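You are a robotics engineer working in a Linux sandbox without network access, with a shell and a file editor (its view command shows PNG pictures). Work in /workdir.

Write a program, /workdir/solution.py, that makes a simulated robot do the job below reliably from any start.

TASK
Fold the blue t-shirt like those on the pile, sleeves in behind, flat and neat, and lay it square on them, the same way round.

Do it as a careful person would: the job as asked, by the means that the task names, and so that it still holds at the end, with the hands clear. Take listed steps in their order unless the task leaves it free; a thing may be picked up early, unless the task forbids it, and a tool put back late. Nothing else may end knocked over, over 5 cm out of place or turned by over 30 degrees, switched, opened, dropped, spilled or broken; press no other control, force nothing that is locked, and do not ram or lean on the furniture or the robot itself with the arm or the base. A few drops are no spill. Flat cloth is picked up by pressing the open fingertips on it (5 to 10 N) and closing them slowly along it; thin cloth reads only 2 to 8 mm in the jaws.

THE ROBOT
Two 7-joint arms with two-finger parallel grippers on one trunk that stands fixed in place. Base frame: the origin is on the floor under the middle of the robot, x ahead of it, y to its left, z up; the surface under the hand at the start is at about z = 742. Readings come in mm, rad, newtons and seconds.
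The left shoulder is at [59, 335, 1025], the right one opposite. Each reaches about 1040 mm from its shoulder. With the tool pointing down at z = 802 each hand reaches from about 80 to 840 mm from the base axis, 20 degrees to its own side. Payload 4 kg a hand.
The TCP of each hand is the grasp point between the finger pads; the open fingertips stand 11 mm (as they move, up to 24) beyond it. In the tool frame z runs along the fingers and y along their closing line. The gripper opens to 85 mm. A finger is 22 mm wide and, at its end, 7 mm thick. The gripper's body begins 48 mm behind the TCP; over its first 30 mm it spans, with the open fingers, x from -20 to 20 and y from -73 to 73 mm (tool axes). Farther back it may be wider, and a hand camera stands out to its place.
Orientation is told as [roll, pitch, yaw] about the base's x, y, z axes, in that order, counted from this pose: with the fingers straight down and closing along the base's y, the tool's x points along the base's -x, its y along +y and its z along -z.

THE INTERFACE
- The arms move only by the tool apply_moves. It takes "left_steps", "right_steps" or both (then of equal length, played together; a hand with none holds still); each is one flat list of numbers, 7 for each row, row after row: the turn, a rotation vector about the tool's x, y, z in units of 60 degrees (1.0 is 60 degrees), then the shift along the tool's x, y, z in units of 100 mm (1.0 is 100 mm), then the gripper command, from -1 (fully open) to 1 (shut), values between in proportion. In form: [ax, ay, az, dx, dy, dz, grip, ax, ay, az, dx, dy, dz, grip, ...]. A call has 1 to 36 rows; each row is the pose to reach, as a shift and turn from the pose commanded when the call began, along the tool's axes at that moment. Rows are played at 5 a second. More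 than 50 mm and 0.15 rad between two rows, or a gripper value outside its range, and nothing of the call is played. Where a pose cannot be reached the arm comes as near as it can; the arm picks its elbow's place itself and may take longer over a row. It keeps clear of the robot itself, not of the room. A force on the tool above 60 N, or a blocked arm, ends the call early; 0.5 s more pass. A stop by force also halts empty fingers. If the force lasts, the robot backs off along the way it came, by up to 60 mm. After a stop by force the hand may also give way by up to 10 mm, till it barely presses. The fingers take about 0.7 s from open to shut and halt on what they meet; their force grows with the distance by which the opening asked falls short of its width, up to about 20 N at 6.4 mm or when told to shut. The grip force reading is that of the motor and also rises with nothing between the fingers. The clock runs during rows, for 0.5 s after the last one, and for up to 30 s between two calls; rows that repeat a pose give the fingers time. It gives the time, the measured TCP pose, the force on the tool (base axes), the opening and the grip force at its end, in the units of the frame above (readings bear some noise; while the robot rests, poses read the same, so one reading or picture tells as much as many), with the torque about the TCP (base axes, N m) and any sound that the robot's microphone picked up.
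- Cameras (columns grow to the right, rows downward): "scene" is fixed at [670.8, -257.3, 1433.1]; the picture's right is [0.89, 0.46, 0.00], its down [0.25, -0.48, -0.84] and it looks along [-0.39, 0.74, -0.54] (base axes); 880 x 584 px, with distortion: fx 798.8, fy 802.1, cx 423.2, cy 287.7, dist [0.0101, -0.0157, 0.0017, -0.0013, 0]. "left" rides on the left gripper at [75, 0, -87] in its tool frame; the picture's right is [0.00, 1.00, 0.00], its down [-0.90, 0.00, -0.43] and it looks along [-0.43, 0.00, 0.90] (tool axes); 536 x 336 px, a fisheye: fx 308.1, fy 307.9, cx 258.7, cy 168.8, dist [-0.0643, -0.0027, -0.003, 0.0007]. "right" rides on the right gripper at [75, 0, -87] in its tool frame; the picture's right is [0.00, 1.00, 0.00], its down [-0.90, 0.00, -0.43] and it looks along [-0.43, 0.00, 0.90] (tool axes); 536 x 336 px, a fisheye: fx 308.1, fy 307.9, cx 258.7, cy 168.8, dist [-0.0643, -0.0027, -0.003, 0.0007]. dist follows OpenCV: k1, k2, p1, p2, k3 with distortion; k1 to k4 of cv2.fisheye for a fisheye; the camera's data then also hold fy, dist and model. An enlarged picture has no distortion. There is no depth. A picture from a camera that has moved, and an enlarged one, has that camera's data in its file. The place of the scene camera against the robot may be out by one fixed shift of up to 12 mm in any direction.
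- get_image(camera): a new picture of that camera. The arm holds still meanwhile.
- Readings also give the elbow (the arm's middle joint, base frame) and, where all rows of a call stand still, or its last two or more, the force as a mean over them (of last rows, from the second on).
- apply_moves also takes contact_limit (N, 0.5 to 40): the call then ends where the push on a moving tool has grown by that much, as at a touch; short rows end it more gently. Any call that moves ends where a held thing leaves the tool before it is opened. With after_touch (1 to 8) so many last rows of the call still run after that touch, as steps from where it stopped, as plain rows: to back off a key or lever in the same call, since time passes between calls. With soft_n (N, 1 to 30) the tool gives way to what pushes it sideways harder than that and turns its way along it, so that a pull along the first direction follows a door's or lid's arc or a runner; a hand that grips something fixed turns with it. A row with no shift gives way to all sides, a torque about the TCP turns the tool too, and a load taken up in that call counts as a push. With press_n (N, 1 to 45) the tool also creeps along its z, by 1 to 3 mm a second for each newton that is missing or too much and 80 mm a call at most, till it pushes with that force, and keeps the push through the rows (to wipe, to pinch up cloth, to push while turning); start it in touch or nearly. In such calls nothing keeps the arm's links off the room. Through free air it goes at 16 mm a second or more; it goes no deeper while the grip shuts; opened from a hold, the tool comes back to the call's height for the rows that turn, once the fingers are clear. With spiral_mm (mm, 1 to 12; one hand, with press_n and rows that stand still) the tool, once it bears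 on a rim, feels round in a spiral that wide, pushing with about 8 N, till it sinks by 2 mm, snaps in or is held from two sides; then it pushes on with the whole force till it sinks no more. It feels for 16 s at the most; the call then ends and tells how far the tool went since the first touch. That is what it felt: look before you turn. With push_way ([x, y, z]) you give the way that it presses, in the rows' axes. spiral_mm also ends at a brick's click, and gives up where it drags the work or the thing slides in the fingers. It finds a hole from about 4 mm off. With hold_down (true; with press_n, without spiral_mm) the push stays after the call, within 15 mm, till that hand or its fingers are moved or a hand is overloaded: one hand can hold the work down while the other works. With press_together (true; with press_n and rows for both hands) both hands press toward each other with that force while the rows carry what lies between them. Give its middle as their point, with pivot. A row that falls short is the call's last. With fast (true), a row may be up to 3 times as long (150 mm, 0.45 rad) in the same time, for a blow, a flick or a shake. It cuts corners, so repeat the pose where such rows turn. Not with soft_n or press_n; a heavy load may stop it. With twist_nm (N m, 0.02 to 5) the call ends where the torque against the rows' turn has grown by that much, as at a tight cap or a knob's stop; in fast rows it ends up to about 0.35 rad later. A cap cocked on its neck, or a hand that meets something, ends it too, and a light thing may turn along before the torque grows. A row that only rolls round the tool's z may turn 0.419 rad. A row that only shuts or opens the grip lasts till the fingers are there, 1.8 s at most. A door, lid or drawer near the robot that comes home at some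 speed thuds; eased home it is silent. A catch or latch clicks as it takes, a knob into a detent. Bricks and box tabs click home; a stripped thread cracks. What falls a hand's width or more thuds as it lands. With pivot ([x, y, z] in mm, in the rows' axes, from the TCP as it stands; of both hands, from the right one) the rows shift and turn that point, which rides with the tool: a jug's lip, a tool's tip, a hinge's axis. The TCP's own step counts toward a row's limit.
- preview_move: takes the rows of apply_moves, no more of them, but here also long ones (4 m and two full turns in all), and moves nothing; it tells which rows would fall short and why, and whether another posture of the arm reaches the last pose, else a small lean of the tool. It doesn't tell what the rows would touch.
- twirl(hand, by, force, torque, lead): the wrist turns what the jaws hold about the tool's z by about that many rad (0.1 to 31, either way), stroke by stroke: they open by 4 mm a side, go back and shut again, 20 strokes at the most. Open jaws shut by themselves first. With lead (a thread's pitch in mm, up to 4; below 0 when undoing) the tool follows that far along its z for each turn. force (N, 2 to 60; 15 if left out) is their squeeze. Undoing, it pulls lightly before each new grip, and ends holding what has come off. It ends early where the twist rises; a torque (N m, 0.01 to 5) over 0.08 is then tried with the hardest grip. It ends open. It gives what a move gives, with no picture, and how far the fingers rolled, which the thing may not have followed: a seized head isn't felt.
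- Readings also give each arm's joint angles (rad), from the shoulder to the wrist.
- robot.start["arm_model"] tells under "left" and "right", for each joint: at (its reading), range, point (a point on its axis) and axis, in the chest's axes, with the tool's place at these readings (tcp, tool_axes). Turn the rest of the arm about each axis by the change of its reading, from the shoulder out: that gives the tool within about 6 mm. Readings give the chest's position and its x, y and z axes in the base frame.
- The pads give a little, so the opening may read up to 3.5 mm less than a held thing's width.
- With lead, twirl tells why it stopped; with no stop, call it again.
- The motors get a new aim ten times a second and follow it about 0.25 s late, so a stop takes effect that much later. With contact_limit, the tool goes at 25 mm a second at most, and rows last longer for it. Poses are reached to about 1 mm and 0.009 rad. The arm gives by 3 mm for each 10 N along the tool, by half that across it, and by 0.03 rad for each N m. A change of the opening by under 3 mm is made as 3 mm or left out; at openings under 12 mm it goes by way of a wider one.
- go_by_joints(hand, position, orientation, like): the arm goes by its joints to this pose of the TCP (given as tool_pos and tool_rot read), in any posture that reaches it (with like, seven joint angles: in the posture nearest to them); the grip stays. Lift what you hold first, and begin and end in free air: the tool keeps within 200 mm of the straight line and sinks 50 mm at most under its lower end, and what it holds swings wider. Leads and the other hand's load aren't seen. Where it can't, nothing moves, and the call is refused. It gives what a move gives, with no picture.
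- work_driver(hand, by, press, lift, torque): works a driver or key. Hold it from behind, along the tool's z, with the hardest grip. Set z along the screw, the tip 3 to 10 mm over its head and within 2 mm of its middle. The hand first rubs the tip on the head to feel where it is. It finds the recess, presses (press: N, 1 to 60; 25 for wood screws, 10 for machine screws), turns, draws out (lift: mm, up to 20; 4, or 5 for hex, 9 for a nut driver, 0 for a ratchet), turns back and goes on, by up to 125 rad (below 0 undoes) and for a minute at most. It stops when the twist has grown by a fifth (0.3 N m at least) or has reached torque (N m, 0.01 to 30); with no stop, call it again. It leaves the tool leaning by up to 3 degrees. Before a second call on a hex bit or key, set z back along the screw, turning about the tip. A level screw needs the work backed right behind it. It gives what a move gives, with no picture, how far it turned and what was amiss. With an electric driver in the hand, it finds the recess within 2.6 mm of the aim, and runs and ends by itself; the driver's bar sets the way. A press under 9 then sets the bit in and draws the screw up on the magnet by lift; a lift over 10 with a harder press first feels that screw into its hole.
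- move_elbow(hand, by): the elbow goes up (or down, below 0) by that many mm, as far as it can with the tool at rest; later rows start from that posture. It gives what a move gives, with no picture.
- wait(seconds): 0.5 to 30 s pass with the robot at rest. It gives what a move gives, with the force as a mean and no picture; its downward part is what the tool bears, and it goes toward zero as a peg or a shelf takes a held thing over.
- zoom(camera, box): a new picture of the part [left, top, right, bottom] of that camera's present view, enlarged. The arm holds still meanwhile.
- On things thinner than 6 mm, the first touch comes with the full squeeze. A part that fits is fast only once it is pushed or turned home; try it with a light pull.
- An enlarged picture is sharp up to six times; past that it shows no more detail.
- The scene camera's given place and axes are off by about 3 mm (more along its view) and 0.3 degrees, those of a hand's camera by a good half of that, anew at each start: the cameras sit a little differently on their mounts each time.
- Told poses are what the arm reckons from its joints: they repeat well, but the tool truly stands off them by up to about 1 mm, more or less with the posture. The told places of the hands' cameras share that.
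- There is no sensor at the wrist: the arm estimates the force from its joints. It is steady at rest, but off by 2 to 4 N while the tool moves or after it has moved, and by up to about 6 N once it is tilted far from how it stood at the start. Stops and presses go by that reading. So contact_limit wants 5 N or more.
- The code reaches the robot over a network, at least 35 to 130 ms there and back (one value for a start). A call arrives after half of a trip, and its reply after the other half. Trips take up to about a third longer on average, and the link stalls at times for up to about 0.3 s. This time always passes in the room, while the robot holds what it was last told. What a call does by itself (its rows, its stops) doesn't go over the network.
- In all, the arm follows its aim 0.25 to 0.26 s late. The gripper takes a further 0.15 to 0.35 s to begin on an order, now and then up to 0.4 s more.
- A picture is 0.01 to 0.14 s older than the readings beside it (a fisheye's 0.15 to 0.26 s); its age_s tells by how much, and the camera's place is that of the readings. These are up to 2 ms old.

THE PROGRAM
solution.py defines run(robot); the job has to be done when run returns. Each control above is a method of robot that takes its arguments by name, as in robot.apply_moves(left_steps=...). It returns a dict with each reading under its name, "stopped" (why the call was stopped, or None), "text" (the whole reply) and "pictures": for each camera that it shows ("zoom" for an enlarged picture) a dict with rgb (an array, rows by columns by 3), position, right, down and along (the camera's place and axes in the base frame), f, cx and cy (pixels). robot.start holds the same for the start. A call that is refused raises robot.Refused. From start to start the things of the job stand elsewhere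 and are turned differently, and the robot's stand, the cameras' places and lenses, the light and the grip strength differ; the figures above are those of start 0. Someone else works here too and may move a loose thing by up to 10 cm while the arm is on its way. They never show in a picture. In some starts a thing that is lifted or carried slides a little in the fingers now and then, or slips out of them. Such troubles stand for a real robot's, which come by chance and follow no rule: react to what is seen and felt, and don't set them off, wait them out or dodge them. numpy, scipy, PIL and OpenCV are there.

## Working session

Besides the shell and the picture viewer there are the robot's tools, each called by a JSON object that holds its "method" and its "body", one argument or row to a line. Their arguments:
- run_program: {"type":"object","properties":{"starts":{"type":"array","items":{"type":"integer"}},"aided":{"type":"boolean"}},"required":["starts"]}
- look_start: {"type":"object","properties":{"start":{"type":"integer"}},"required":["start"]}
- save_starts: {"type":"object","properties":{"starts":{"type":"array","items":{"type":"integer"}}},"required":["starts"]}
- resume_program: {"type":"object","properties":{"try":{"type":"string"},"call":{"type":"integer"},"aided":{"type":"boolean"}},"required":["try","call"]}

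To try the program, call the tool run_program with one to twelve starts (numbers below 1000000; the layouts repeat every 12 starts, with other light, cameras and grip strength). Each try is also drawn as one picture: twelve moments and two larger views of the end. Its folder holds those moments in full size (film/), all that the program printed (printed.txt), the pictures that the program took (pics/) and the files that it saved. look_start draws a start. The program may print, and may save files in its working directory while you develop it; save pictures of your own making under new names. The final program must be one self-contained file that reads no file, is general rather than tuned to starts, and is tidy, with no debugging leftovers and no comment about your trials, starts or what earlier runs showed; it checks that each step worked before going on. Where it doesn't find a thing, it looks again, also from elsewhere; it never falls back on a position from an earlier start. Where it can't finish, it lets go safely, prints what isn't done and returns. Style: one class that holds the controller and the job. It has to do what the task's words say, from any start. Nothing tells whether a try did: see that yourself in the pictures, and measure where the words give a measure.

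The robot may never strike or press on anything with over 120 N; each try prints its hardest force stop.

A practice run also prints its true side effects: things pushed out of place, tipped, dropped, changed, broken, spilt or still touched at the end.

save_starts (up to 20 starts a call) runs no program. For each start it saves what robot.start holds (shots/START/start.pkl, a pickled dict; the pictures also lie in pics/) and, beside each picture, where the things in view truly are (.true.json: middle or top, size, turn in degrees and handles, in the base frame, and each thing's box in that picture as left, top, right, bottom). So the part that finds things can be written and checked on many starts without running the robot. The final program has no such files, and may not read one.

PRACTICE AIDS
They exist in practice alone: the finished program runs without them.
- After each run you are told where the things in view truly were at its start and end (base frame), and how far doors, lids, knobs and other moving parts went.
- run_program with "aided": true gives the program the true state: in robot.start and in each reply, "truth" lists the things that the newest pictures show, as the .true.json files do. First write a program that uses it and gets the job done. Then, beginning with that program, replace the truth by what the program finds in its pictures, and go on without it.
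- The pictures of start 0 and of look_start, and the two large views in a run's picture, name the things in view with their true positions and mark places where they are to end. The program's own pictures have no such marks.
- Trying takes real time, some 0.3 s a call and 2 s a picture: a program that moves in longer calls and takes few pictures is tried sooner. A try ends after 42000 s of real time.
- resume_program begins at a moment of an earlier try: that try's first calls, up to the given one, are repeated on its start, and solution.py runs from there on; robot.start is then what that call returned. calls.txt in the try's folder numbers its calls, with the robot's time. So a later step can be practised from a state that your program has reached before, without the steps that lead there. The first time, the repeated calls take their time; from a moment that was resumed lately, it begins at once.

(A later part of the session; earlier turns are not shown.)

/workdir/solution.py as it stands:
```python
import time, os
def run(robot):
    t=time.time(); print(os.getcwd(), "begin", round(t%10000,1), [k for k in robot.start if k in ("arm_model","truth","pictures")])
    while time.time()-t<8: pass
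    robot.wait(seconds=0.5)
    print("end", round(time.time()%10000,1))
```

```bash
cd /workdir; cat dev/sim.py; cat dev/strip.py
```

```text
"""local stand-in for the robot: python3 dev/sim.py START... [k=v]"""
import sys, os, pickle, json, time, runpy, numpy as np, cv2
sys.path.insert(0, '/workdir/dev')
from scipy.spatial.transform import Rotation as Rot
from kin import Arm
from cloth import Cloth, HALF
from cam import project
cv2.setNumThreads(1)
D = np.diag([-1., 1, -1]); HS = ("left", "right"); TZ = 742.
LAY = [(-300,225,530,30,-83,573,462),(-1160,180,437,-744,-100,438,-415),(-650,180,428,-248,-84,411,185),(-250,225,549,146,-110,512,587),(-850,270,626,-512,-110,495,-110),(-250,230,579,155,-91,557,566),(-700,330,556,-334,-88,585,144),(-860,180,518,-572,-72,421,-10),(-650,180,462,-347,-84,454,178),(-1160,280,553,-707,-90,598,-402),(-700,330,631,-270,-91,620,142),(-250,235,564,156,-83,528,592)]
PILE = np.array([(-136,-175),(136,-175),(136,153),(88,161),(72,175),(0,163),(-72,175),(-88,161),(-136,153)], float)
def ext(w): return 11 + np.sqrt(57.15 ** 2 - (w / 2 - 5) ** 2) - 43.4
def segd(a, b, c, d):
    t = np.linspace(0, 1, 9)[:, None]; return np.linalg.norm((a + t * (b - a))[:, None] - (c + t * (d - c))[None], axis=2).min()
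def paint(u, v):
    r = np.hypot(u, v); return np.where(((r < 36) & (r > 11))[..., None], [225, 195, 70], np.where(((abs(u) < 88) & (abs(v + 58) < 11) & (np.sin(u / 3.2) > -.5))[..., None], [200, 200, 210], [50, 95, 138]))
class Sim:
    class Refused(Exception): pass
    def __init__(s, n, slip=0., move=0., pics=1, limit=400., dense=0, **kw):
        s.limit = limit; s.grasps = []; s.dense = dense
        s.n = n; s.rng = rng = np.random.default_rng(n); s.slip, s.move, s.save = slip, move, pics
        s.d = d = pickle.load(open(f'/workdir/shots/{n % 12}/start.pkl', 'rb')); y0, x0, px, py, yaw, hx, hy = LAY[n % 12]
        s.lo, s.hi = np.array([x0, y0]), np.array([x0 + 750, y0 + 1500]); s.pile = np.array([px, py, np.radians(yaw + 90)]); s.pile0 = s.pile.copy()
        s.c = c = Cloth(**{"KB": float(rng.choice([4000, 7000, 11000])), "KD": 8., **kw}); c.set(TLO=[*s.lo, 0.], THI=[*s.hi, 0.])
        s.arm = {h: Arm(d["arm_model"][h], np.array(d["chest position"])) for h in HS}
        s.q = {h: np.array(d[h + "_joint angles"]) for h in HS}; s.cmd = {h: s.arm[h].fk(s.q[h])[:2] for h in HS}
        s.p = {h: s.cmd[h][0].copy() for h in HS}; s.R = {h: s.cmd[h][1] for h in HS}; s.w = {h: 85. for h in HS}; s.wc = dict(s.w); s.F = {h: np.zeros(3) for h in HS}; s.Fc = {h: 0. for h in HS}
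        s.att = {h: None for h in HS}; s.err = {h: np.zeros(3) for h in HS}; s.t = s.awake = 0.; s.still = 0; s.k = 0; s.warned = {}; s.maxF = 0; s.film = []
        s.camerr = {h: (rng.normal(0, 1.2, 3), Rot.from_rotvec(rng.normal(0, .002, 3)).as_matrix()) for h in HS}
        s.heap(hx, hy); s.sync_pile(); s.start = s.read(); s.start["arm_model"] = d["arm_model"]; s.start["pictures"] = {}
        s.fing = {85: cv2.imread('/workdir/runs/006_start7/pics/049_right.png'), 45: cv2.imread('/workdir/runs/006_start19/pics/035_right.png')}
        for k, im in s.fing.items():
            m = (im.astype(int).sum(2) < 95) & (np.arange(336)[:, None] > 195) & (abs(np.arange(536) - 263) < (np.arange(336)[:, None] - 195) * 1.2 + 135) & (abs(np.arange(536) - 263) > (95 if k == 85 else 40))
            s.fing[k] = cv2.morphologyEx(cv2.morphologyEx(m.astype(np.uint8), cv2.MORPH_OPEN, np.ones((5, 5))), cv2.MORPH_CLOSE, np.ones((15, 15))) > 0
    def heap(s, hx, hy):
        c, rng = s.c, s.rng; f = f'/workdir/sim/heap{s.n % 40}.npy'
        if not os.path.exists(f):
            r = np.random.default_rng(s.n % 40); c.set(TLO=[-3e3, -3e3, 0], THI=[3e3, 3e3, 0]); c.X[:, :2] = c.uv * [r.choice([-1, 1]), 1]; c.X[:, 2] = 2
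            for rep in range(2):
                i = [int(r.integers(len(c.uv)))]
                for to, T in (([0, 0, 800], 2.5), ([*r.normal(0, 40, 2), 130], 1.3)):
                    a = c.X[i, :3].copy()
                    for j in range(int(T * 50)): c.advance(i, a + (to - a) * (j + 1) / int(T * 50))
                for j in range(50): c.advance()
            np.save(f, c.X[:, :3]); c.set(TLO=[*s.lo, 0.], THI=[*s.hi, 0.])
        X = np.load(f); X[:, :2] -= (X.min(0) + X.max(0))[:2] / 2; c.X[:, :3] = Rot.from_rotvec([0, 0, rng.uniform(0, 6.3)]).apply(X) + [hx, max(hy, s.pile[1] + 350), 0]; c.V[:] = 0
    def sync_pile(s, old=None):
        a = s.pile[2]; s.c.set(BC=[*(s.pile if old is None else old)[:2], 0.], BU=[np.cos(a), np.sin(a), 0], BV=[-np.sin(a), np.cos(a), 0], BL=178., BWD=140., BD=[0., 0, 0] if old is None else [*(s.pile - old)[:2] / 32, 0])
    def local(s, P):
        a = s.pile[2]; return (np.asarray(P)[..., :2] - s.pile[:2]) @ np.array([[np.cos(a), -np.sin(a)], [np.sin(a), np.cos(a)]])
    def warn(s, k, *a):
        if s.t - s.warned.get(k, -9) > 5: print(f"!! {s.t:.1f} {k}", *a)
        s.warned[k] = s.t
    def tick(s, goal):
        c = s.c; X = c.X[:, :3] + [0, 0, TZ]; idx, tgt, own = [], [], []; old = s.pile.copy(); near = False
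        for h in HS:
            p, R = goal[h]; p = p + s.err[h]; w0 = s.w[h]; w = s.w[h] = w0 + np.clip(s.wc[h] - w0, -2.4, 2.4); s.Fc[h] = 0
            for sg in (-1, 1):
                tip = p + ext(w) * R[:, 2] + sg * (w / 2 + 3) * R[:, 1]; low = tip[2] - 11 * abs(R[2, 0]); l = s.local(tip); pen = np.array([182, 143]) + 5 - abs(l); floor = TZ
                if low < TZ + 40 and pen.min() > 0:
                    if pen.min() < 12 and low < TZ + 33:
                        k = np.argmin(pen); n = np.zeros(2); n[k] = -np.sign(l[k]); m = (l[0] * n[1] - l[1] * n[0]); f = pen[k] / (1 + m * m / 130 ** 2); a = s.pile[2]
                        s.pile = s.pile + [*(np.array([[np.cos(a), -np.sin(a)], [np.sin(a), np.cos(a)]]) @ n * f), m * f / 130 ** 2]
                    else: floor = TZ + 40
                elif pen.min() > 0: floor = TZ + 40
                if low < floor + 30 and (tip[:2] > s.lo).all() and (tip[:2] < s.hi).all():
                    floor += min(6, .5 * (np.abs(X[:, :2] - tip[:2]).max(1) < 11).sum()) * (s.att[h] is None); s.Fc[h] = max(s.Fc[h], (floor - low) / .3)
            s.maxF = max(s.maxF, s.Fc[h]); p = p + [0, 0, s.Fc[h] * .3]; s.p[h], s.R[h] = p, R; tip = p + ext(w) * R[:, 2]
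            if w < w0 and s.att[h] is None and w0 > 8 and s.wc[h] < 8:
                L = (X - tip) @ R; m = (abs(L[:, 0]) < 14) & (abs(L[:, 1]) < w0 / 2 + 4) & (L[:, 2] < 12) & (L[:, 2] > -40)
                if s.Fc[h] < .5: m &= L[:, 2] < -5
                i = np.flatnonzero(m)[:60]
                if len(i): s.att[h] = (i, L[i], w0, c.uv[i].mean(0)); s.note(h, i)
                else: s.att[h] = (i, L[i], w0, None)
            if s.att[h] is not None and len(s.att[h][0]) and tip[2] > 900 and s.rng.random() < s.slip / 50:
                print(f"!! {s.t:.1f} slip", h); s.att[h] = (np.zeros(0, int), np.zeros((0, 3)), 0, None); s.lost = h
            if s.att[h] is not None and w > w0 and w > 9: s.att[h] = None
            if s.att[h] is not None and len(s.att[h][0]):
                i, L, wa, _ = s.att[h]; f = min(1, max(w, 5) / wa); M = L.copy(); M[:, 1] *= f; M[:, 2] = np.minimum(L[:, 2], -2) - (1 - f) * np.maximum(0, abs(L[:, 1]).max() - abs(L[:, 1]))
                idx += list(i); T = tip + M @ R.T - [0, 0, TZ]; T[:, 2] = np.maximum(T[:, 2], 2); tgt += list(T); own += [h] * len(i)
        if (old != s.pile).any(): near = (abs(s.local(X)) < [195, 155]).all(1).any()
        s.sync_pile(old); tgt = np.array(tgt).reshape(-1, 3)
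        if near or len(idx) and abs(tgt - c.X[idx, :3]).max() > .02: s.still = 0
        if s.still < 25:
            f = c.advance(idx, tgt); s.awake += .02; s.still = s.still + 1 if np.percentile(abs(c.V[:, :3]), 99) < 25 else 0
            for h in HS: s.F[h] = .7 * s.F[h] + .3 * 1.5 * f[np.array(own) == h].sum(0) if h in own else np.zeros(3)
            if c.X[:, 2].min() < -730: s.warn("floor")
        s.t += .02
        if s.t > s.limit: raise TimeoutError
    def note(s, h, i):
        U = s.c.uv[i]; out = []
        while len(U):
            m = np.linalg.norm(U - U[0], axis=1) < 60; u = U[m].mean(0); U = U[~m]; d = np.linalg.norm(s.c.uv[s.c.key[:4]] - u, axis=1)
            out.append(["h-", "h+", "s+", "s-"][np.argmin(d)] if d.min() < 45 else "%d,%d" % tuple(u))
        s.grasps.append(h[0] + ":" + "&".join(out)); print(f"{s.t:.0f} grasp", s.grasps[-1])
    def frames(s, h, q):
        p, R, P, A = s.arm[h].fk(q); w = p - 310 * R[:, 2]; sh = np.array([60, 330 * (1 if h == "left" else -1), 1025.]); el = P[3] + A[3] * ((w - P[3]) @ A[3])
        return [(sh, el, 50), (el, w, 45), (w, p - 130 * R[:, 2], 45), (p + R @ [0, -40, -70], p + R @ [0, 40, -70], 30), (p + R @ [0, 0, -100], p + R @ [80, 0, -95], 25), (p - 50 * R[:, 2], p + 10 * R[:, 2], 22)]
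    def check(s):
        A, B = (s.frames(h, s.q[h]) for h in HS); d = min((segd(*a[:2], *b[:2]) - a[2] - b[2], i, j) for i, a in enumerate(A) for j, b in enumerate(B))
        if d[0] < 25: s.warn("arms close", np.round(d), [np.round(s.p[h]) for h in HS])
        for h, C in zip(HS, (A, B)):
            if min(min(a[2], b[2]) - r for a, b, r in C[1:5]) < TZ + 3: s.warn("arm low", h, np.round(s.p[h]))
            if s.p[h][0] > s.hi[0] - 10: s.warn("wall", h)
    def read(s, stopped=None):
        r = {"stopped": stopped, "time": round(s.t, 2), "text": "", "chest position": s.d["chest position"], "chest axes": s.d["chest axes"]}
        for h in HS:
            held = s.att[h] is not None and len(s.att[h][0]); n = 1 + (held and np.ptp(s.c.uv[s.att[h][0]], axis=0).max() > 70)
            r.update({h + "_tool_pos": list(s.p[h]), h + "_tool_rot": list(Rot.from_matrix(s.R[h] @ D).as_euler("xyz")), h + "_width": round(max(s.w[h], 2.6 * n if held else 0), 1), h + "_finger_force": 20. * (s.w[h] < 3),
                      h + "_wrist_force": list(s.F[h] + [0, 0, s.Fc[h]] + s.rng.normal(0, .8, 3)), h + "_joint angles": list(s.q[h])})
        return r
    def follow(s, h, p, R):
        g = s.q[h].copy(); g[2] *= .9; q, n = s.arm[h].ik(p, R, g, margin=0.0)
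        if n > .01: s.warn("unreach", h, np.round(p), round(n, 3), np.round(q, 2))
        elif abs(q - s.q[h]).max() > .8: s.warn("jump", h, np.round(p), np.round(s.q[h], 2), np.round(q, 2))
        return q, n
    def apply_moves(s, left_steps=None, right_steps=None, fast=False, contact_limit=None):
        rows = {h: np.array(r).reshape(-1, 7) for h, r in zip(HS, (left_steps, right_steps)) if r is not None}; n = len(next(iter(rows.values()))); base = dict(s.cmd); stop = None; extra = {}; s.lost = None
        for h, r in rows.items():
            assert len(r) == n <= 36 and abs(r[:, 6]).max() <= 1
            assert np.linalg.norm(np.diff(np.vstack([[0, 0, 0], r[:, 3:6]]), axis=0), axis=1).max() <= (1.5 if fast else .5)
            Q = Rot.from_rotvec(np.vstack([[0, 0, 0], r[:, :3]]) * np.pi / 3); assert (Q[:-1].inv() * Q[1:]).magnitude().max() <= (.45 if fast else .15)
            s.err[h] = s.err[h] * 0
        F0 = dict(s.Fc)
        for k in range(n):
            prev = dict(s.cmd); T = .2; wc = {}
            for h, r in rows.items():
                p, R = base[h]; p, R = p + R @ r[k, 3:6] * 100, R @ Rot.from_rotvec(r[k, :3] * np.pi / 3).as_matrix(); q, e = s.follow(h, p, R)
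                if e > .02: extra[h + " hand out of reach, approached as far as the arm can"] = "row"; p, R = s.arm[h].fk(q)[:2]
                T = max(T, abs(q - s.q[h]).max() / .9); s.q[h] = q; s.cmd[h] = (p, R); wc[h] = (1 - r[k, 6]) * 42.5; d = np.linalg.norm(p - prev[h][0])
                if contact_limit: T = max(T, d / 25)
                if d < 1.2 and abs(wc[h] - s.wc[h]) > 1: T = max(T, 1.2)
                s.wc[h] = wc[h]
            m = int(round(T / .02)); rv = {h: Rot.from_matrix(prev[h][1].T @ s.cmd[h][1]).as_rotvec() for h in HS}
            RR = {h: prev[h][1] @ Rot.from_rotvec(np.outer(np.arange(1, m + 1) / m, rv[h])).as_matrix() for h in HS}
            for j in range(m):
                g = {h: (prev[h][0] + (s.cmd[h][0] - prev[h][0]) * (j + 1) / m, RR[h][j]) for h in HS}; s.smooth(g)
                if max(s.Fc.values()) > 60 or contact_limit and max(s.Fc[h] - F0[h] for h in rows) > contact_limit: stop = "force" if max(s.Fc.values()) > 60 else "contact"
                if s.lost: stop = "held thing left the tool"
                if stop: s.cmd = dict(s.flt) if stop != "held thing left the tool" else g; break
            if k % 2 == 0 or k == n - 1: s.check()
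            if stop or extra: break
        for j in range(30): s.smooth(s.cmd)
        if stop == "force": s.warn("FORCE STOP", [np.round(s.p[h]) for h in HS])
        s.snap(); return {**s.read(stop), **extra}
    def smooth(s, g):
        if not hasattr(s, "flt"): s.flt = dict(g)
        s.flt = {h: (s.flt[h][0] + .2 * (g[h][0] - s.flt[h][0]), g[h][1]) for h in HS}; s.tick(s.flt)
    def go_by_joints(s, hand, position, orientation, like=None):
        p, R = np.array(position), Rot.from_euler("xyz", orientation).as_matrix() @ D; q, n = s.arm[hand].ik(p, R, like)
        if n > .01: print("!! refused jump", hand, position); raise s.Refused("unreachable")
        s.t += 2 + abs(q - s.q[hand]).max() * 2; s.q[hand] = q; s.cmd[hand] = (p, R); s.flt = dict(s.cmd); s.smooth(s.cmd); s.check(); return s.read()
    def wait(s, seconds):
        for j in range(int(seconds * 50)): s.smooth(s.cmd)
        return s.read()
    def geometry(s):
        c = s.c; X = c.X[:, :3] + [0, 0, TZ]; T = c.tri; n = np.cross(X[T[:, 1]] - X[T[:, 0]], X[T[:, 2]] - X[T[:, 0]]); vn = np.zeros_like(X)
        for k in range(3): np.add.at(vn, T[:, k], n)
        vn /= np.linalg.norm(vn, axis=1)[:, None] + 1e-9; A = np.zeros((len(T), 3, 4)); A[..., 0] = (.4 + .65 * abs(vn @ [-.3, .3, .9]))[T]; A[..., 1:3] = (c.uv - [0, 450])[T]
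        a = s.pile[2]; P = s.pile[:2] + PILE[:, ::-1] @ np.array([[np.cos(a), np.sin(a)], [-np.sin(a), np.cos(a)]]); tr, at = [], []
        for i in range(len(P)):
            for f0, f1 in ((0, .25), (.25, .5), (.5, .75), (.75, 1)):
                u, v = (P[i] + f * (P[i - 1] - P[i]) for f in (f0, f1)); m = s.pile[:2]; um, vm = (u + m) / 2, (v + m) / 2
                for t in ((u, v, um), (v, vm, um), (um, vm, m)): tr.append([[*x, 781] for x in t]); at.append([[.97, s.local(x)[1], s.local(x)[0] + 15, 1] for x in t])
                tr += [[[*u, 781], [*v, 781], [*u, 744]], [[*v, 744], [*v, 781], [*u, 744]]]; at += [[[.35, 0, 0, 0]] * 3] * 2
        return X[T], n, A, np.array(tr), np.array(at, float)
    def shade(s, o): return o[..., :1] * np.where(o[..., 3:] > .5, paint(o[..., 1], o[..., 2]), [50, 95, 138])
    def get_image(s, camera):
        h = camera; R = s.R[h]; pic = {k: v for k, v in s.d["pictures"]["left"].items() if k != "rgb"}
        dn, al = np.array([-.9019, 0, -.432]), np.array([-.432, 0, .9019]); pic.update(position=s.p[h] + R @ [75, 0, -87], right=R[:, 1], down=R @ dn, along=R @ al)
        e, E = s.camerr[h]; true = dict(pic, position=pic["position"] + R @ e, **{k: R @ E @ R.T @ pic[k] for k in ("right", "down", "along")})
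        if not hasattr(s, "rays"):
            u, v = np.meshgrid((np.arange(536) - pic["cx"]) / pic["f"], (np.arange(336) - pic["cy"]) / pic["fy"]); r = np.hypot(u, v) + 1e-9; t = r.copy(); k = pic["dist"]
            for _ in range(12): t = r / (1 + t ** 2 * (k[0] + t ** 2 * (k[1] + t ** 2 * (k[2] + t ** 2 * k[3]))))
            s.rays = np.stack([u / r * np.sin(t), v / r * np.sin(t), np.cos(t)], -1).astype(np.float32)
        d = s.rays @ np.array([true["right"], true["down"], true["along"]], np.float32); C = true["position"]; t = (TZ - C[2]) / np.minimum(d[..., 2], -1e-4); x, y = C[0] + t * d[..., 0], C[1] + t * d[..., 1]
        im = np.full((336, 536, 3), 120, np.float32); inx = x > s.lo[0]; im[inx & (y > s.lo[1]) & (y < s.hi[1])] = (200, 180, 150); im[inx & (y < s.lo[1] - 50)] = (95, 115, 150); im[inx & (y > s.hi[1] + 50)] = (50, 48, 48); im[x > s.hi[0]] = (110, 50, 35)
        W, n, A, tr, at = s.geometry(); A[..., 3] = (np.einsum("ij,ij->i", n, C - W[:, 0]) > 0)[:, None]; W = np.r_[W, tr]; A = np.r_[A, at]
        uv = project(true, W); ok = (uv > -5000).all((1, 2)); o, z = s.c.draw(np.concatenate([uv, np.linalg.norm(W - C, axis=2)[..., None]], 2)[ok], A[ok]); m = z < 1e8; im[m] = s.shade(o[m])
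        for k, (a, b, r) in enumerate(s.frames(HS[h == "left"], s.q[HS[h == "left"]])):
            for P in a + np.linspace(0, 1, 14)[:, None] * (b - a):
                u = project(true, P)
                if u[0] > -5000: cv2.circle(im, (int(u[0]), int(u[1])), int(300 * r / np.linalg.norm(P - C)), (190, 180, 180) if k < 3 else (12, 10, 10), -1)
        im[s.fing[85 if s.w[h] > 65 else 45]] = (10, 7, 7); im = cv2.GaussianBlur(im, (0, 0), .8) + s.rng.standard_normal(im.shape, np.float32) * 3
        pic["rgb"] = np.clip(im, 0, 255).astype(np.uint8); s.k += 1
        if s.save > 1: cv2.imwrite(f"{s.k:03d}_{h}.png", pic["rgb"][..., ::-1])
        if s.move and s.k == 2 and s.rng.random() < s.move:
            dxy = s.rng.normal(0, 40, 2)
            if s.rng.random() < .5: s.c.X[:, :2] += [dxy[0], abs(dxy[1])]
            else: s.pile[:2] += [dxy[0], -abs(dxy[1])]; s.pile0 = s.pile.copy()
        s.snap(True); return {**s.read(), "pictures": {h: pic}}
    def snap(s, force=False):
        if not s.save or not (force or s.dense) or s.film and s.film[-1][0] > s.awake - (.5 if force else 2.5): return
        W, n, A, tr, at = s.geometry(); A[..., 3] = (n[:, 2] > 0)[:, None]; back = A[..., 3] < .5; W = np.r_[W, tr]; A[..., 0] *= np.where(back, 1.25, 1); A = np.r_[A, at]; yc = s.lo[1] + 750 + np.clip(-(s.lo[1] + 750), -150, 150)
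        f = lambda W: np.stack([180 - (W[..., 1] - yc) / 4, 200 - (W[..., 0] - s.lo[0]) / 4 - (W[..., 2] - TZ) / 16, -W[..., 2]], -1)
        o, z = s.c.draw(f(W), A); im = np.where((z < 1e8)[..., None], s.shade(o), [200, 180, 150])[:212, :360].clip(0, 255).astype(np.uint8)[..., ::-1].copy()
        cv2.rectangle(im, *(tuple(f(np.array([*p, TZ]))[:2].astype(int).tolist()) for p in (s.lo, s.hi)), (0, 0, 0))
        for h, col in zip(HS, ((0, 0, 255), (0, 160, 0))): cv2.circle(im, tuple(f(s.p[h])[:2].astype(int).tolist()), 4, col, -1 if s.w[h] < 9 else 1)
        cv2.putText(im, f"{s.t:.0f}", (2, 26), 0, .5, (0, 0, 0)); s.film.append((s.awake, im))
    def verdict(s):
        c = s.c; L = s.local(c.X[:, :2]); lo, hi = L.min(0), L.max(0); neck = L[c.key[4]]; T = c.tri; X = c.X[:, :3]; chest = np.linalg.norm(c.uv[T].mean(1) - [0, 450], axis=1) < 110
        up = np.cross(X[T[:, 1]] - X[T[:, 0]], X[T[:, 2]] - X[T[:, 0]])[chest, 2]; dp = s.pile - s.pile0; e = np.r_[-186 - lo[0], hi[0] - 186, -143 - lo[1], hi[1] - 143]
        ok = e.max() < 15 and e.min() > -25 and (up > 0).mean() > .95 and abs(neck[1]) < 25 and neck[0] > 130 and np.hypot(*dp[:2]) < 50
        return f"RESULT {s.n} {'OK' if ok else 'bad'} t={s.t:.0f} awake={s.awake:.0f} over(near,far,right,left)={np.round(e).astype(int).tolist()} neck={np.round(neck).astype(int).tolist()} up={(up > 0).mean():.2f} top={X[:, 2].max():.0f} pile={np.hypot(*dp[:2]):.0f}/{np.degrees(dp[2]):.0f} maxF={s.maxF:.0f} KB={c.get('KB')[0]:.0f}"
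if __name__ == "__main__":
    import traceback
    kw = dict((a.split("=")[0], a.split("=")[1]) for a in sys.argv[1:] if "=" in a); prog = kw.pop("prog", "/workdir/solution.py"); kw = {k: float(v) for k, v in kw.items()}; out = sys.stdout
    for n in [int(a) for a in sys.argv[1:] if "=" not in a]:
        d = f"/workdir/sim/{n}"; os.system(f"rm -rf {d}; mkdir -p {d}"); os.chdir(d); sys.stdout = open("out.txt", "w", buffering=1); t = time.time(); s = Sim(n, **kw)
        try: runpy.run_path(prog)["run"](s)
        except (TimeoutError, SystemExit): pass
        except Exception: print("!! " + traceback.format_exc())
        s.snap(True); v = s.verdict(); print(v); sys.stdout = out; print(v, f"wall={time.time() - t:.0f}", "warn:", sorted(s.warned), "EXC" if "Traceback" in open("out.txt").read() else "", " ".join(s.grasps) if os.environ.get("G") else "", flush=True)
        ims = [f[1] for f in s.film]; np.save('film.npy', ims)
        for k in range(0, len(ims), 30):
            part = ims[k:k + 30]; part += [part[0] * 0] * (-len(part) % 5); cv2.imwrite(f"film{k // 30}.png", np.vstack([np.hstack(part[i:i + 5]) for i in range(0, len(part), 5)]))
import sys,numpy as np,cv2
lo,n=int(sys.argv[1]),int(sys.argv[2]); rows=[]; W=min(300,1800//n); H=W*212//280
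for s in sys.argv[3:]:
    f=np.load(f'/workdir/sim/{s}/film.npy'); f=f[lo:][:n]; ims=[]
    for i in f:
        im=cv2.resize(i[:,40:320],(W,H),interpolation=cv2.INTER_AREA); im[:16,:30]=i[13:29,:30]; ims.append(im)
    cv2.putText(ims[0],s,(3,H-5),0,.6,(0,0,255),2); ims+=[ims[0]*0]*(n-len(ims)); rows.append(np.hstack(ims))
cv2.imwrite('/workdir/v/a.png',np.vstack(rows))
```

```bash
cd /workdir; tail -15 sim/14/out.txt; echo; head -30 sim/2/out.txt; head -50 sim/2/log.txt; cat dev/cloth.py
```

```text
         ~~~~~~~~~~~~~~~~~~~~~~~~~~~^^^
  File "/tmp/prog1951.py", line 669, in run
    Folder(robot).run()
    ~~~~~~~~~~~~~~~~~^^
  File "/tmp/prog1951.py", line 647, in run
    self.find_pile(pictures)
    ~~~~~~~~~~~~~~^^^^^^^^^^
  File "/tmp/prog1951.py", line 686, in g
    try: out = f(self, *a, **k)
               ~^^^^^^^^^^^^^^^
  File "/tmp/prog1951.py", line 351, in find_pile
    raise Trouble("the shirt and the pile are not both in view")
<run_path>.Trouble: the shirt and the pile are not both in view

RESULT 14 bad t=14 awake=0 over(near,far,right,left)=[-94, -51, -445, 413] neck=[67, 441] up=0.43 top=120 pile=0/0 maxF=0 KB=4000

22 grasp r:-157,220
the right hand cannot reach [ 520.  430. 1552.]
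33 grasp r:100,115
the right hand cannot reach [ 520.  430. 1552.]
44 grasp r:40,229&99,254&52,268
the right hand cannot reach [ 520.  430. 1552.]
58 grasp r:55,230&121,226&45,264
the right hand cannot reach [ 520.  430. 1552.]
70 grasp r:55,230&121,226&45,264
the right hand cannot reach [ 520.  430. 1552.]
RESULT 2 bad t=79 awake=65 over(near,far,right,left)=[-52, 1, -309, 426] neck=[110, 507] up=0.49 top=55 pile=0/0 maxF=23 KB=11000
[0 t=13.8] pile [426, -248] 5.89 [350, 274] 777.0
[1 t=13.8] see 1 area 56 ring 2237
[1 t=15.1]   mv l[480, 400, 1270, 0, 17, 0, 85] F0,1 w85.0  
[2 t=16.1]   mv r[470, -338, 1310, 0, 19, 0, 85] F0,2 w85.0  
[2 t=17.3]   mv r[470, -158, 1310, 0, 19, 0, 85] F-0,0 w85.0  
[4 t=17.3] pile [426, -248] 6.01 [349, 272] 779.0
[4 t=17.3] plan 180.0 927.5 -655.0 845.0 260 [[426, -248], 6.01]
[4 t=17.3] > push_pile [426, -248] 6.01
[4 t=18.5]   mv l[480, 460, 1270, 0, 17, 0, 85] F-0,-1 w85.0 r[540, 60, 1330, 0, 31, 0, 85] F-0,-1 w85.0  
[4 t=18.5] see 2 area 60 ring 3093
[5 t=18.5] fit [-103, 59] 29.77 0.27
[5 t=18.5] > shake_out mask
[5 t=18.5] > pinch {'r': [291, 43, 742, 28, 0, 0]}
[6 t=21.8]   mv r[291, 43, 741, 28, 0, 0, 40] F-0,12 w40.0  
[7 t=24.1]   mv r[291, 43, 751, 28, 0, 0, 0] F0,-1 w2.6  
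[7 t=24.1] > take_lowest right 430
[7 t=24.1] TROUBLE in move the right hand cannot reach [ 520.  430. 1552.]
[7 t=24.1] TROUBLE in take_lowest the right hand cannot reach [ 520.  430. 1552.]
[7 t=24.1] TROUBLE in shake_out the right hand cannot reach [ 520.  430. 1552.]
[10 t=30.1]   mv l[480, 460, 1270, 0, 17, 0, 85] F-0,1 w85.0 r[540, 60, 1330, 0, 31, 0, 85] F-1,-0 w85.0  
[11 t=30.1] see 3 area 74 ring 2100
[11 t=30.1] fit [-92, 45] -8.74 0.3
[11 t=30.1] > shake_out mask
[11 t=30.1] > pinch {'r': [527, -11, 742, -40, 0, 0]}
[12 t=33.2]   mv r[527, -11, 741, -40, 0, 0, 40] F-0,10 w40.0  
[14 t=35.6]   mv r[527, -11, 751, -40, 0, 0, 0] F-1,-2 w2.6  
[14 t=35.6] > take_lowest right 430
[14 t=35.6] TROUBLE in move the right hand cannot reach [ 520.  430. 1552.]
[14 t=35.6] TROUBLE in take_lowest the right hand cannot reach [ 520.  430. 1552.]
[14 t=35.6] TROUBLE in shake_out the right hand cannot reach [ 520.  430. 1552.]
[16 t=40.3]   mv l[480, 460, 1270, 0, 17, 0, 85] F1,-0 w85.0 r[540, 60, 1330, 0, 31, 0, 85] F-0,-0 w85.0  
[16 t=40.3] see 4 area 84 ring 1712
[16 t=40.3] fit [928, 73] 158.57 0.25
[16 t=40.3] > shake_out mask
[16 t=40.3] > pinch {'r': [427, -59, 742, 91, 0, 0]}
[18 t=44.0]   mv r[427, -59, 741, 91, 0, 0, 40] F-0,10 w40.0  
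[19 t=46.5]   mv r[427, -59, 751, 91, 0, 0, 0] F1,0 w5.2  
[19 t=46.5] > take_lowest right 430
[19 t=46.5] TROUBLE in move the right hand cannot reach [ 520.  430. 1552.]
[19 t=46.5] TROUBLE in take_lowest the right hand cannot reach [ 520.  430. 1552.]
[19 t=46.5] TROUBLE in shake_out the right hand cannot reach [ 520.  430. 1552.]
[23 t=53.7]   mv l[480, 460, 1270, 0, 17, 0, 85] F2,0 w85.0 r[540, 60, 1330, 0, 31, 0, 85] F1,-0 w85.0  
[23 t=53.7] see 5 area 87 ring 1518
[23 t=53.7] fit [931, 83] 160.24 0.25
[23 t=53.7] > shake_out mask
[23 t=53.7] > pinch {'r': [435, -64, 742, 89, 0, 0]}
[25 t=57.4]   mv r[435, -64, 741, 89, 0, 0, 40] F-0,11 w40.0  
[26 t=59.8]   mv r[435, -64, 751, 89, 0, 0, 0] F1,-0 w5.2  
[26 t=59.8] > take_lowest right 430
[26 t=59.8] TROUBLE in move the right hand cannot reach [ 520.  430. 1552.]
import numpy as np, cv2
from scipy.spatial import Delaunay
from jit import Jit
SRC = '''
def broad():
    for i in range(N):
        q = X[i] * 0.04 + 200.0
        k = (int(q.x) * 7919 + int(q.y) * 613 + int(q.z) * 37) & 16383
        CELL[i] = k
        HEAD[k] = -1
    for i in range(N):
        k = CELL[i]
        NEXT[i] = HEAD[k]
        HEAD[k] = i
    NP = 0
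    for t in range(NT):
        a = T[t * 3]; b = T[t * 3 + 1]; c = T[t * 3 + 2]
        xa = X[a]; xb = X[b]; xc = X[c]; m = (xa + xb + xc) * 0.33333; vm = (V[a] + V[b] + V[c]) * 0.33333; um = (U[a] + U[b] + U[c]) * 0.33333
        n = cross(xb - xa, xc - xa); n = n / sqrt(dot(n, n) + 1e-6)
        lo = (min(min(xa, xb), xc) - H - 4.0) * 0.04 + 200.0; hi = (max(max(xa, xb), xc) + H + 4.0) * 0.04 + 201.0
        START[t] = NP
        if dot(hi - lo, hi - lo) < 80.0:
          for ix in range(int(lo.x), int(hi.x)):
            for iy in range(int(lo.y), int(hi.y)):
                for iz in range(int(lo.z), int(hi.z)):
                    k = (ix * 7919 + iy * 613 + iz * 37) & 16383
                    i = HEAD[k]
                    while i >= 0:
                        d = U[i] - um
                        if dot(d, d) > EXCL:
                            d = X[i] - m; dv = V[i] - vm; mar = H + 0.7 + sqrt(dot(dv, dv)) * TB
                            if dot(d, d) < (RT[t] + mar * 0.7) * (RT[t] + mar * 0.7) and abs(dot(d, n)) < mar and NP < 60000:
                                PAIR[NP] = i; NP += 1
                        i = NEXT[i]
    START[NT] = NP
    for i in range(N):
        HEAD[CELL[i]] = -1
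def collide():
    for t in range(NT):
        if START[t + 1] > START[t]:
            a = T[t * 3]; b = T[t * 3 + 1]; c = T[t * 3 + 2]
            xa = X[a]; e1 = X[b] - xa; e2 = X[c] - xa; n = cross(e1, e2); r = 1.0 / (dot(n, n) + 1.0)
            g1 = cross(e2, n) * r; g2 = cross(n, e1) * r
            for k in range(START[t], START[t + 1]):
                i = PAIR[k]; d = X[i] - xa
                wb = max(dot(d, g1), 0.0); wc = max(dot(d, g2), 0.0); r = 1.0 / max(wb + wc, 1.0); wb = wb * r; wc = wc * r
                d = d - e1 * wb - e2 * wc; l = dot(d, d)
                if l < H * H:
                    wa = 1.0 - wb - wc; l = sqrt(l) + 1e-4; d = d / l; pen = min((H - l) * KC, 0.25)
                    dv = X[i] - P[i] - (X[a] - P[a]) * wa - (X[b] - P[b]) * wb - (X[c] - P[c]) * wc
                    vn = dot(dv, d); dv = dv - d * vn; pen = max(pen - vn * 0.3, 0.0)
                    d = (d * pen - dv * min(0.7, MUC * pen / (sqrt(dot(dv, dv)) + 1e-6))) / (1.0 + wa * wa + wb * wb + wc * wc)
                    X[i] += d; X[a] -= d * wa; X[b] -= d * wb; X[c] -= d * wc
def step():
    for it in range(NS):
        if (it & 3) == 0:
            for i in range(N):
                F[i] = G - V[i] * DRAG
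            for k in range(NB):
                a = B[k * 4]; b = B[k * 4 + 1]; c = B[k * 4 + 2]; i = B[k * 4 + 3]; q = BW[k]
                wa = q.x; wb = q.y; wc = q.z; r = q.w; xa = X[a]; vm = V[a]
                d = ((X[b] - xa) * wb + (X[c] - xa) * wc + (X[i] - xa) * r) * KB + ((V[b] - vm) * wb + (V[c] - vm) * wc + (V[i] - vm) * r) * KD
                F[a] -= d * wa; F[b] -= d * wb; F[c] -= d * wc; F[i] -= d * r
        if (it & 15) == 0:
            broad()
        for i in range(N):
            q = X[i]; P[i] = q; X[i] = q + (V[i] + F[i] * DT) * DT
        for k in range(NE):
            a = E[k * 2]; b = E[k * 2 + 1]; xa = X[a]; xb = X[b]; d = xb - xa
            r = 0.5 - 0.5 * EL[k] / sqrt(dot(d, d) + 1e-6)
            d = d * max(r * KS, r * KCOMP)
            X[a] = xa + d; X[b] = xb - d
        collide()
        for k in range(NA):
            i = AI[k]; q = AP[k] + AV[k] * (it + 1); d = q - X[i]; AF[k] += d; X[i] = q
        for i in range(N):
            q = X[i]; pen = H * 0.4 - q.z
            if pen > 0.0 and pen < 8.0 and q.x > TLO.x and q.y > TLO.y and q.x < THI.x and q.y < THI.y:
                dv = (q - P[i]) * XY
                q = q + EZ * pen - dv * min(1.0, MUT * pen / (sqrt(dot(dv, dv)) + 1e-7))
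            pen += BH
            if pen > 0.0:
                d = q - BC; wa = dot(d, BU); wb = dot(d, BV); wc = BL - abs(wa); r = BWD - abs(wb)
                if wc > 0.0 and r > 0.0:
                    n = EZ
                    if wc < pen:
                        pen = wc; n = BU * (wa / abs(wa))
                    if r < pen:
                        pen = r; n = BV * (wb / abs(wb))
                    pen = min(pen, 0.5); dv = q - P[i] - BD; dv = dv - n * dot(dv, n)
                    q = q + n * pen - dv * min(1.0, MUC * pen / (sqrt(dot(dv, dv)) + 1e-7))
            if q.z < -740.0:
                q = P[i]
            X[i] = q; V[i] = (q - P[i]) * IDT
        BC += BD
def raster():
    for t in range(RN):
        xa = RP[t * 3]; e1 = RP[t * 3 + 1] - xa; e2 = RP[t * 3 + 2] - xa
        r = e1.x * e2.y - e1.y * e2.x
        lo = max(xa + min(min(e1, e2), 0.0), 0.0); hi = min(xa + max(max(e1, e2), 0.0) + 1.0, SIZE)
        if abs(r) > 1e-6:
            for iy in range(int(lo.y), int(hi.y)):
                for ix in range(int(lo.x), int(hi.x)):
                    wa = ix - xa.x; l = iy - xa.y; wb = (wa * e2.y - l * e2.x) / r; wc = (e1.x * l - e1.y * wa) / r
                    if wb > -0.001 and wc > -0.001 and wb + wc < 1.001:
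                        l = (xa + e1 * wb + e2 * wc).z; k = iy * 536 + ix
                        if l < ZB[k]:
                            ZB[k] = l; RO[k] = RA[t * 3] * (1.0 - wb - wc) + RA[t * 3 + 1] * wb + RA[t * 3 + 2] * wc
'''
HALF = [(0, 0), (230, 0), (230, 372), (290, 385), (357, 536), (230, 595), (85, 640), (45, 622), (0, 618)]
def mesh(sp=18.0):
    out = np.array(HALF + [(-x, y) for x, y in HALF[-2:0:-1]], float); pts = []
    for a, b in zip(out, np.roll(out, -1, 0)):
        n = max(1, round(np.linalg.norm(b - a) / sp)); pts += [a + (b - a) * i / n for i in range(n)]
    c = out.astype(np.float32); rng = np.random.default_rng(0); nb = len(pts)
    for j in range(1, 50):
        for i in range(-25, 26):
            p = ((i + j % 2 / 2) * sp, j * sp * .866)
            if cv2.pointPolygonTest(c, p, True) > .55 * sp: pts.append(np.array(p) + rng.normal(0, .8, 2))
    U = np.array(pts)
    for it in range(3):
        T = Delaunay(U).simplices; T = T[[cv2.pointPolygonTest(c, tuple(U[t].mean(0)), True) > 1 for t in T]]
        if it < 2:
            S = np.zeros_like(U); n = np.zeros(len(U))
            for k in range(3): np.add.at(S, T[:, k], U[T].sum(1) - U[T[:, k]]); np.add.at(n, T[:, k], 2)
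            U[nb:] = .6 * U[nb:] + .4 * (S / n[:, None])[nb:]
    return U, T[np.argsort(U[T].mean(1) @ [1, 40])]
class Cloth(Jit):
    def __init__(s, sp=18.0, KB=12000., KD=12., MUC=.8, MUT=.7, H=5., KCOMP=.03, DRAG=.6):
        super().__init__(1 << 24); U, T = mesh(sp); s.uv, s.tri = U, T; N = len(U); ed = {}
        for t in T:
            for k in range(3): ed.setdefault(tuple(sorted((t[k], t[(k + 1) % 3]))), []).append(t[(k + 2) % 3])
        def colour(L):
            groups = []
            for e in L:
                for g, used in groups:
                    if not used & set(e): g.append(e); used |= set(e); break
                else: groups.append(([e], set(e)))
            return np.array([e for g, _ in groups for e in g])
        E = colour(list(ed)); B = colour([(*e, *o) for e, o in ed.items() if len(o) == 2])
        W = np.array([np.linalg.svd(np.c_[U[b], np.ones(4)].T)[2][-1] for b in B])
        for k in "XPVFU": s.array(k, "v", N)
        for k, kind, n in (("CELL", "i", N), ("NEXT", "i", N), ("HEAD", "i", 16384), ("T", "i", T.size), ("START", "i", len(T) + 1), ("PAIR", "i", 60001), ("RT", "f", len(T)), ("B", "i", B.size), ("BW", "v", len(B)), ("E", "i", E.size), ("EL", "f", len(E)),
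                           ("AI", "i", 200), ("AP", "v", 200), ("AV", "v", 200), ("AF", "v", 200), ("RP", "v", 15000), ("RA", "v", 15000), ("RO", "v", 536 * 336), ("ZB", "f", 536 * 336)): s.array(k, kind, n)
        s.HEAD[:] = -1; s.U[:, :2] = U; s.T[:] = T.ravel(); s.B[:] = B.ravel(); s.BW[:] = W; s.E[:] = E.ravel(); s.EL[:] = np.linalg.norm(U[E[:, 0]] - U[E[:, 1]], axis=1)
        s.RT[:] = np.linalg.norm(U[T] - U[T].mean(1)[:, None], axis=2).max(1); s.dt = dt = 1 / 1600
        s.set(N=N, NT=len(T), NB=len(B), NE=len(E), NA=0, NS=32, RN=0, DT=dt, IDT=1 / dt, H=H, TB=16 * dt, EXCL=(.95 * sp) ** 2, KC=.15, KS=1., KCOMP=KCOMP, KB=KB, KD=KD, MUC=MUC, MUT=MUT, DRAG=DRAG, G=[0, 0, -9810.],
              XY=[1., 1, 0], EZ=[0, 0, 1.], TLO=[0., -2000, 0], THI=[2000., 2000, 0], BH=40., BC=[5000., 0, 0], BU=[1., 0, 0], BV=[0, 1., 0], BL=188., BWD=145., BD=[0., 0, 0], SIZE=[536., 336, 0])
        s.compile(SRC)
        s.key = [int(np.argmin(np.linalg.norm(U - p, axis=1))) for p in ((-230, 0), (230, 0), (357, 536), (-357, 536), (0, 620))]
    def advance(s, idx=(), target=None):
        """20 ms; idx vertices go to target (z from the table)"""
        n = len(idx); s.set(NA=n)
        if n: s.AI[:n] = idx; s.AP[:n] = s.X[idx]; s.AV[:n, :3] = (target - s.X[idx, :3]) / 32; s.AF[:n] = 0
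        s.step()
        return -s.AF[:n, :3] / 32 / s.dt ** 2 * .16e-3 / len(s.uv)
    def draw(s, tris, attrs):
        n = len(tris); s.RP[:3 * n, :3] = tris.reshape(-1, 3); s.RA[:3 * n] = attrs.reshape(-1, 4); s.set(RN=n); s.ZB[:] = 1e9; s.RO[:] = 0; s.raster()
        return s.RO.reshape(336, 536, 4), s.ZB.reshape(336, 536)
```

```bash
cd /workdir; ls runs; ls runs/006_start7 runs/006_start7/film runs/006_start7/pics | head -120; cat dev/sheet.py
```

```text
002_start2
003_start2
004_start4
004_start7
004_start8
006_start1
006_start13
006_start19
006_start31
006_start67
006_start7
006_start8
007_start7
008_start7
runs/006_start7:
calls.txt
film
film.png
log.txt
pics
printed.txt
solution.py

runs/006_start7/film:
00_0s.png
01_9s.png
02_24s.png
03_28s.png
04_41s.png
05_42s.png
06_55s.png
07_59s.png
08_72s.png
09_77s.png
10_86s.png
11_86s.png

runs/006_start7/pics:
000_left.json
000_left.png
000_right.json
000_right.png
000_scene.json
000_scene.png
005_left.json
005_left.png
006_right.json
006_right.png
011_scene.json
011_scene.png
013_right.json
013_right.png
021_scene.json
021_scene.png
025_right.json
025_right.png
026_left.json
026_left.png
032_scene.json
032_scene.png
036_right.json
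036_right.png
037_left.json
037_left.png
045_scene.json
045_scene.png
049_right.json
049_right.png
050_left.json
050_left.png
import cv2,glob,sys,numpy as np,os
d=sys.argv[1]
if not os.path.isdir(d): d=glob.glob(f'/workdir/runs/{int(d):03d}_*')[0]
lo=int(sys.argv[2]) if len(sys.argv)>2 else 1; hi=int(sys.argv[3]) if len(sys.argv)>3 else 99999
nc=int(sys.argv[4]) if len(sys.argv)>4 else 3
W=1608//nc; H=W*336//536
ims=[]
for f in sorted(glob.glob(d+'/pics/*.png')):
    b=os.path.basename(f)
    if lo<=int(b.split('_')[0])<=hi:
        im=cv2.resize(cv2.imread(f),(W,H),interpolation=cv2.INTER_AREA); cv2.putText(im,b[:-4],(3,15),0,.5,(0,0,255),2); ims.append(im)
while len(ims)%nc: ims.append(ims[0]*0)
cv2.imwrite('/workdir/v/s.png',np.vstack([np.hstack(ims[i:i+nc]) for i in range(0,len(ims),nc)]))
```

View /workdir/runs/006_start7/film.png

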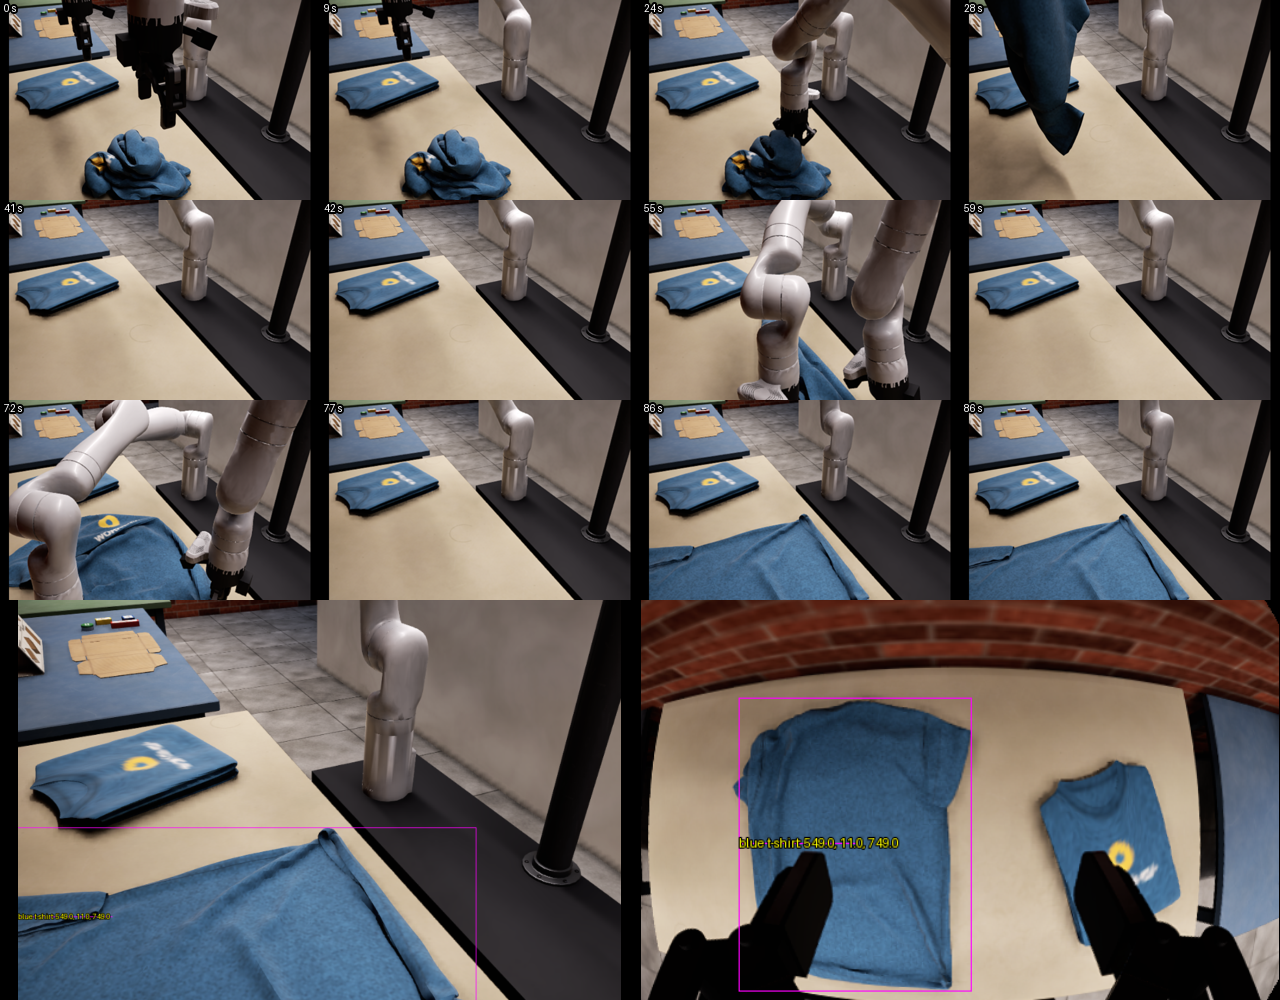

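```bash
cd /workdir; python3 dev/sheet.py runs/006_start7 1 99 3
```

```text
(no output)
```

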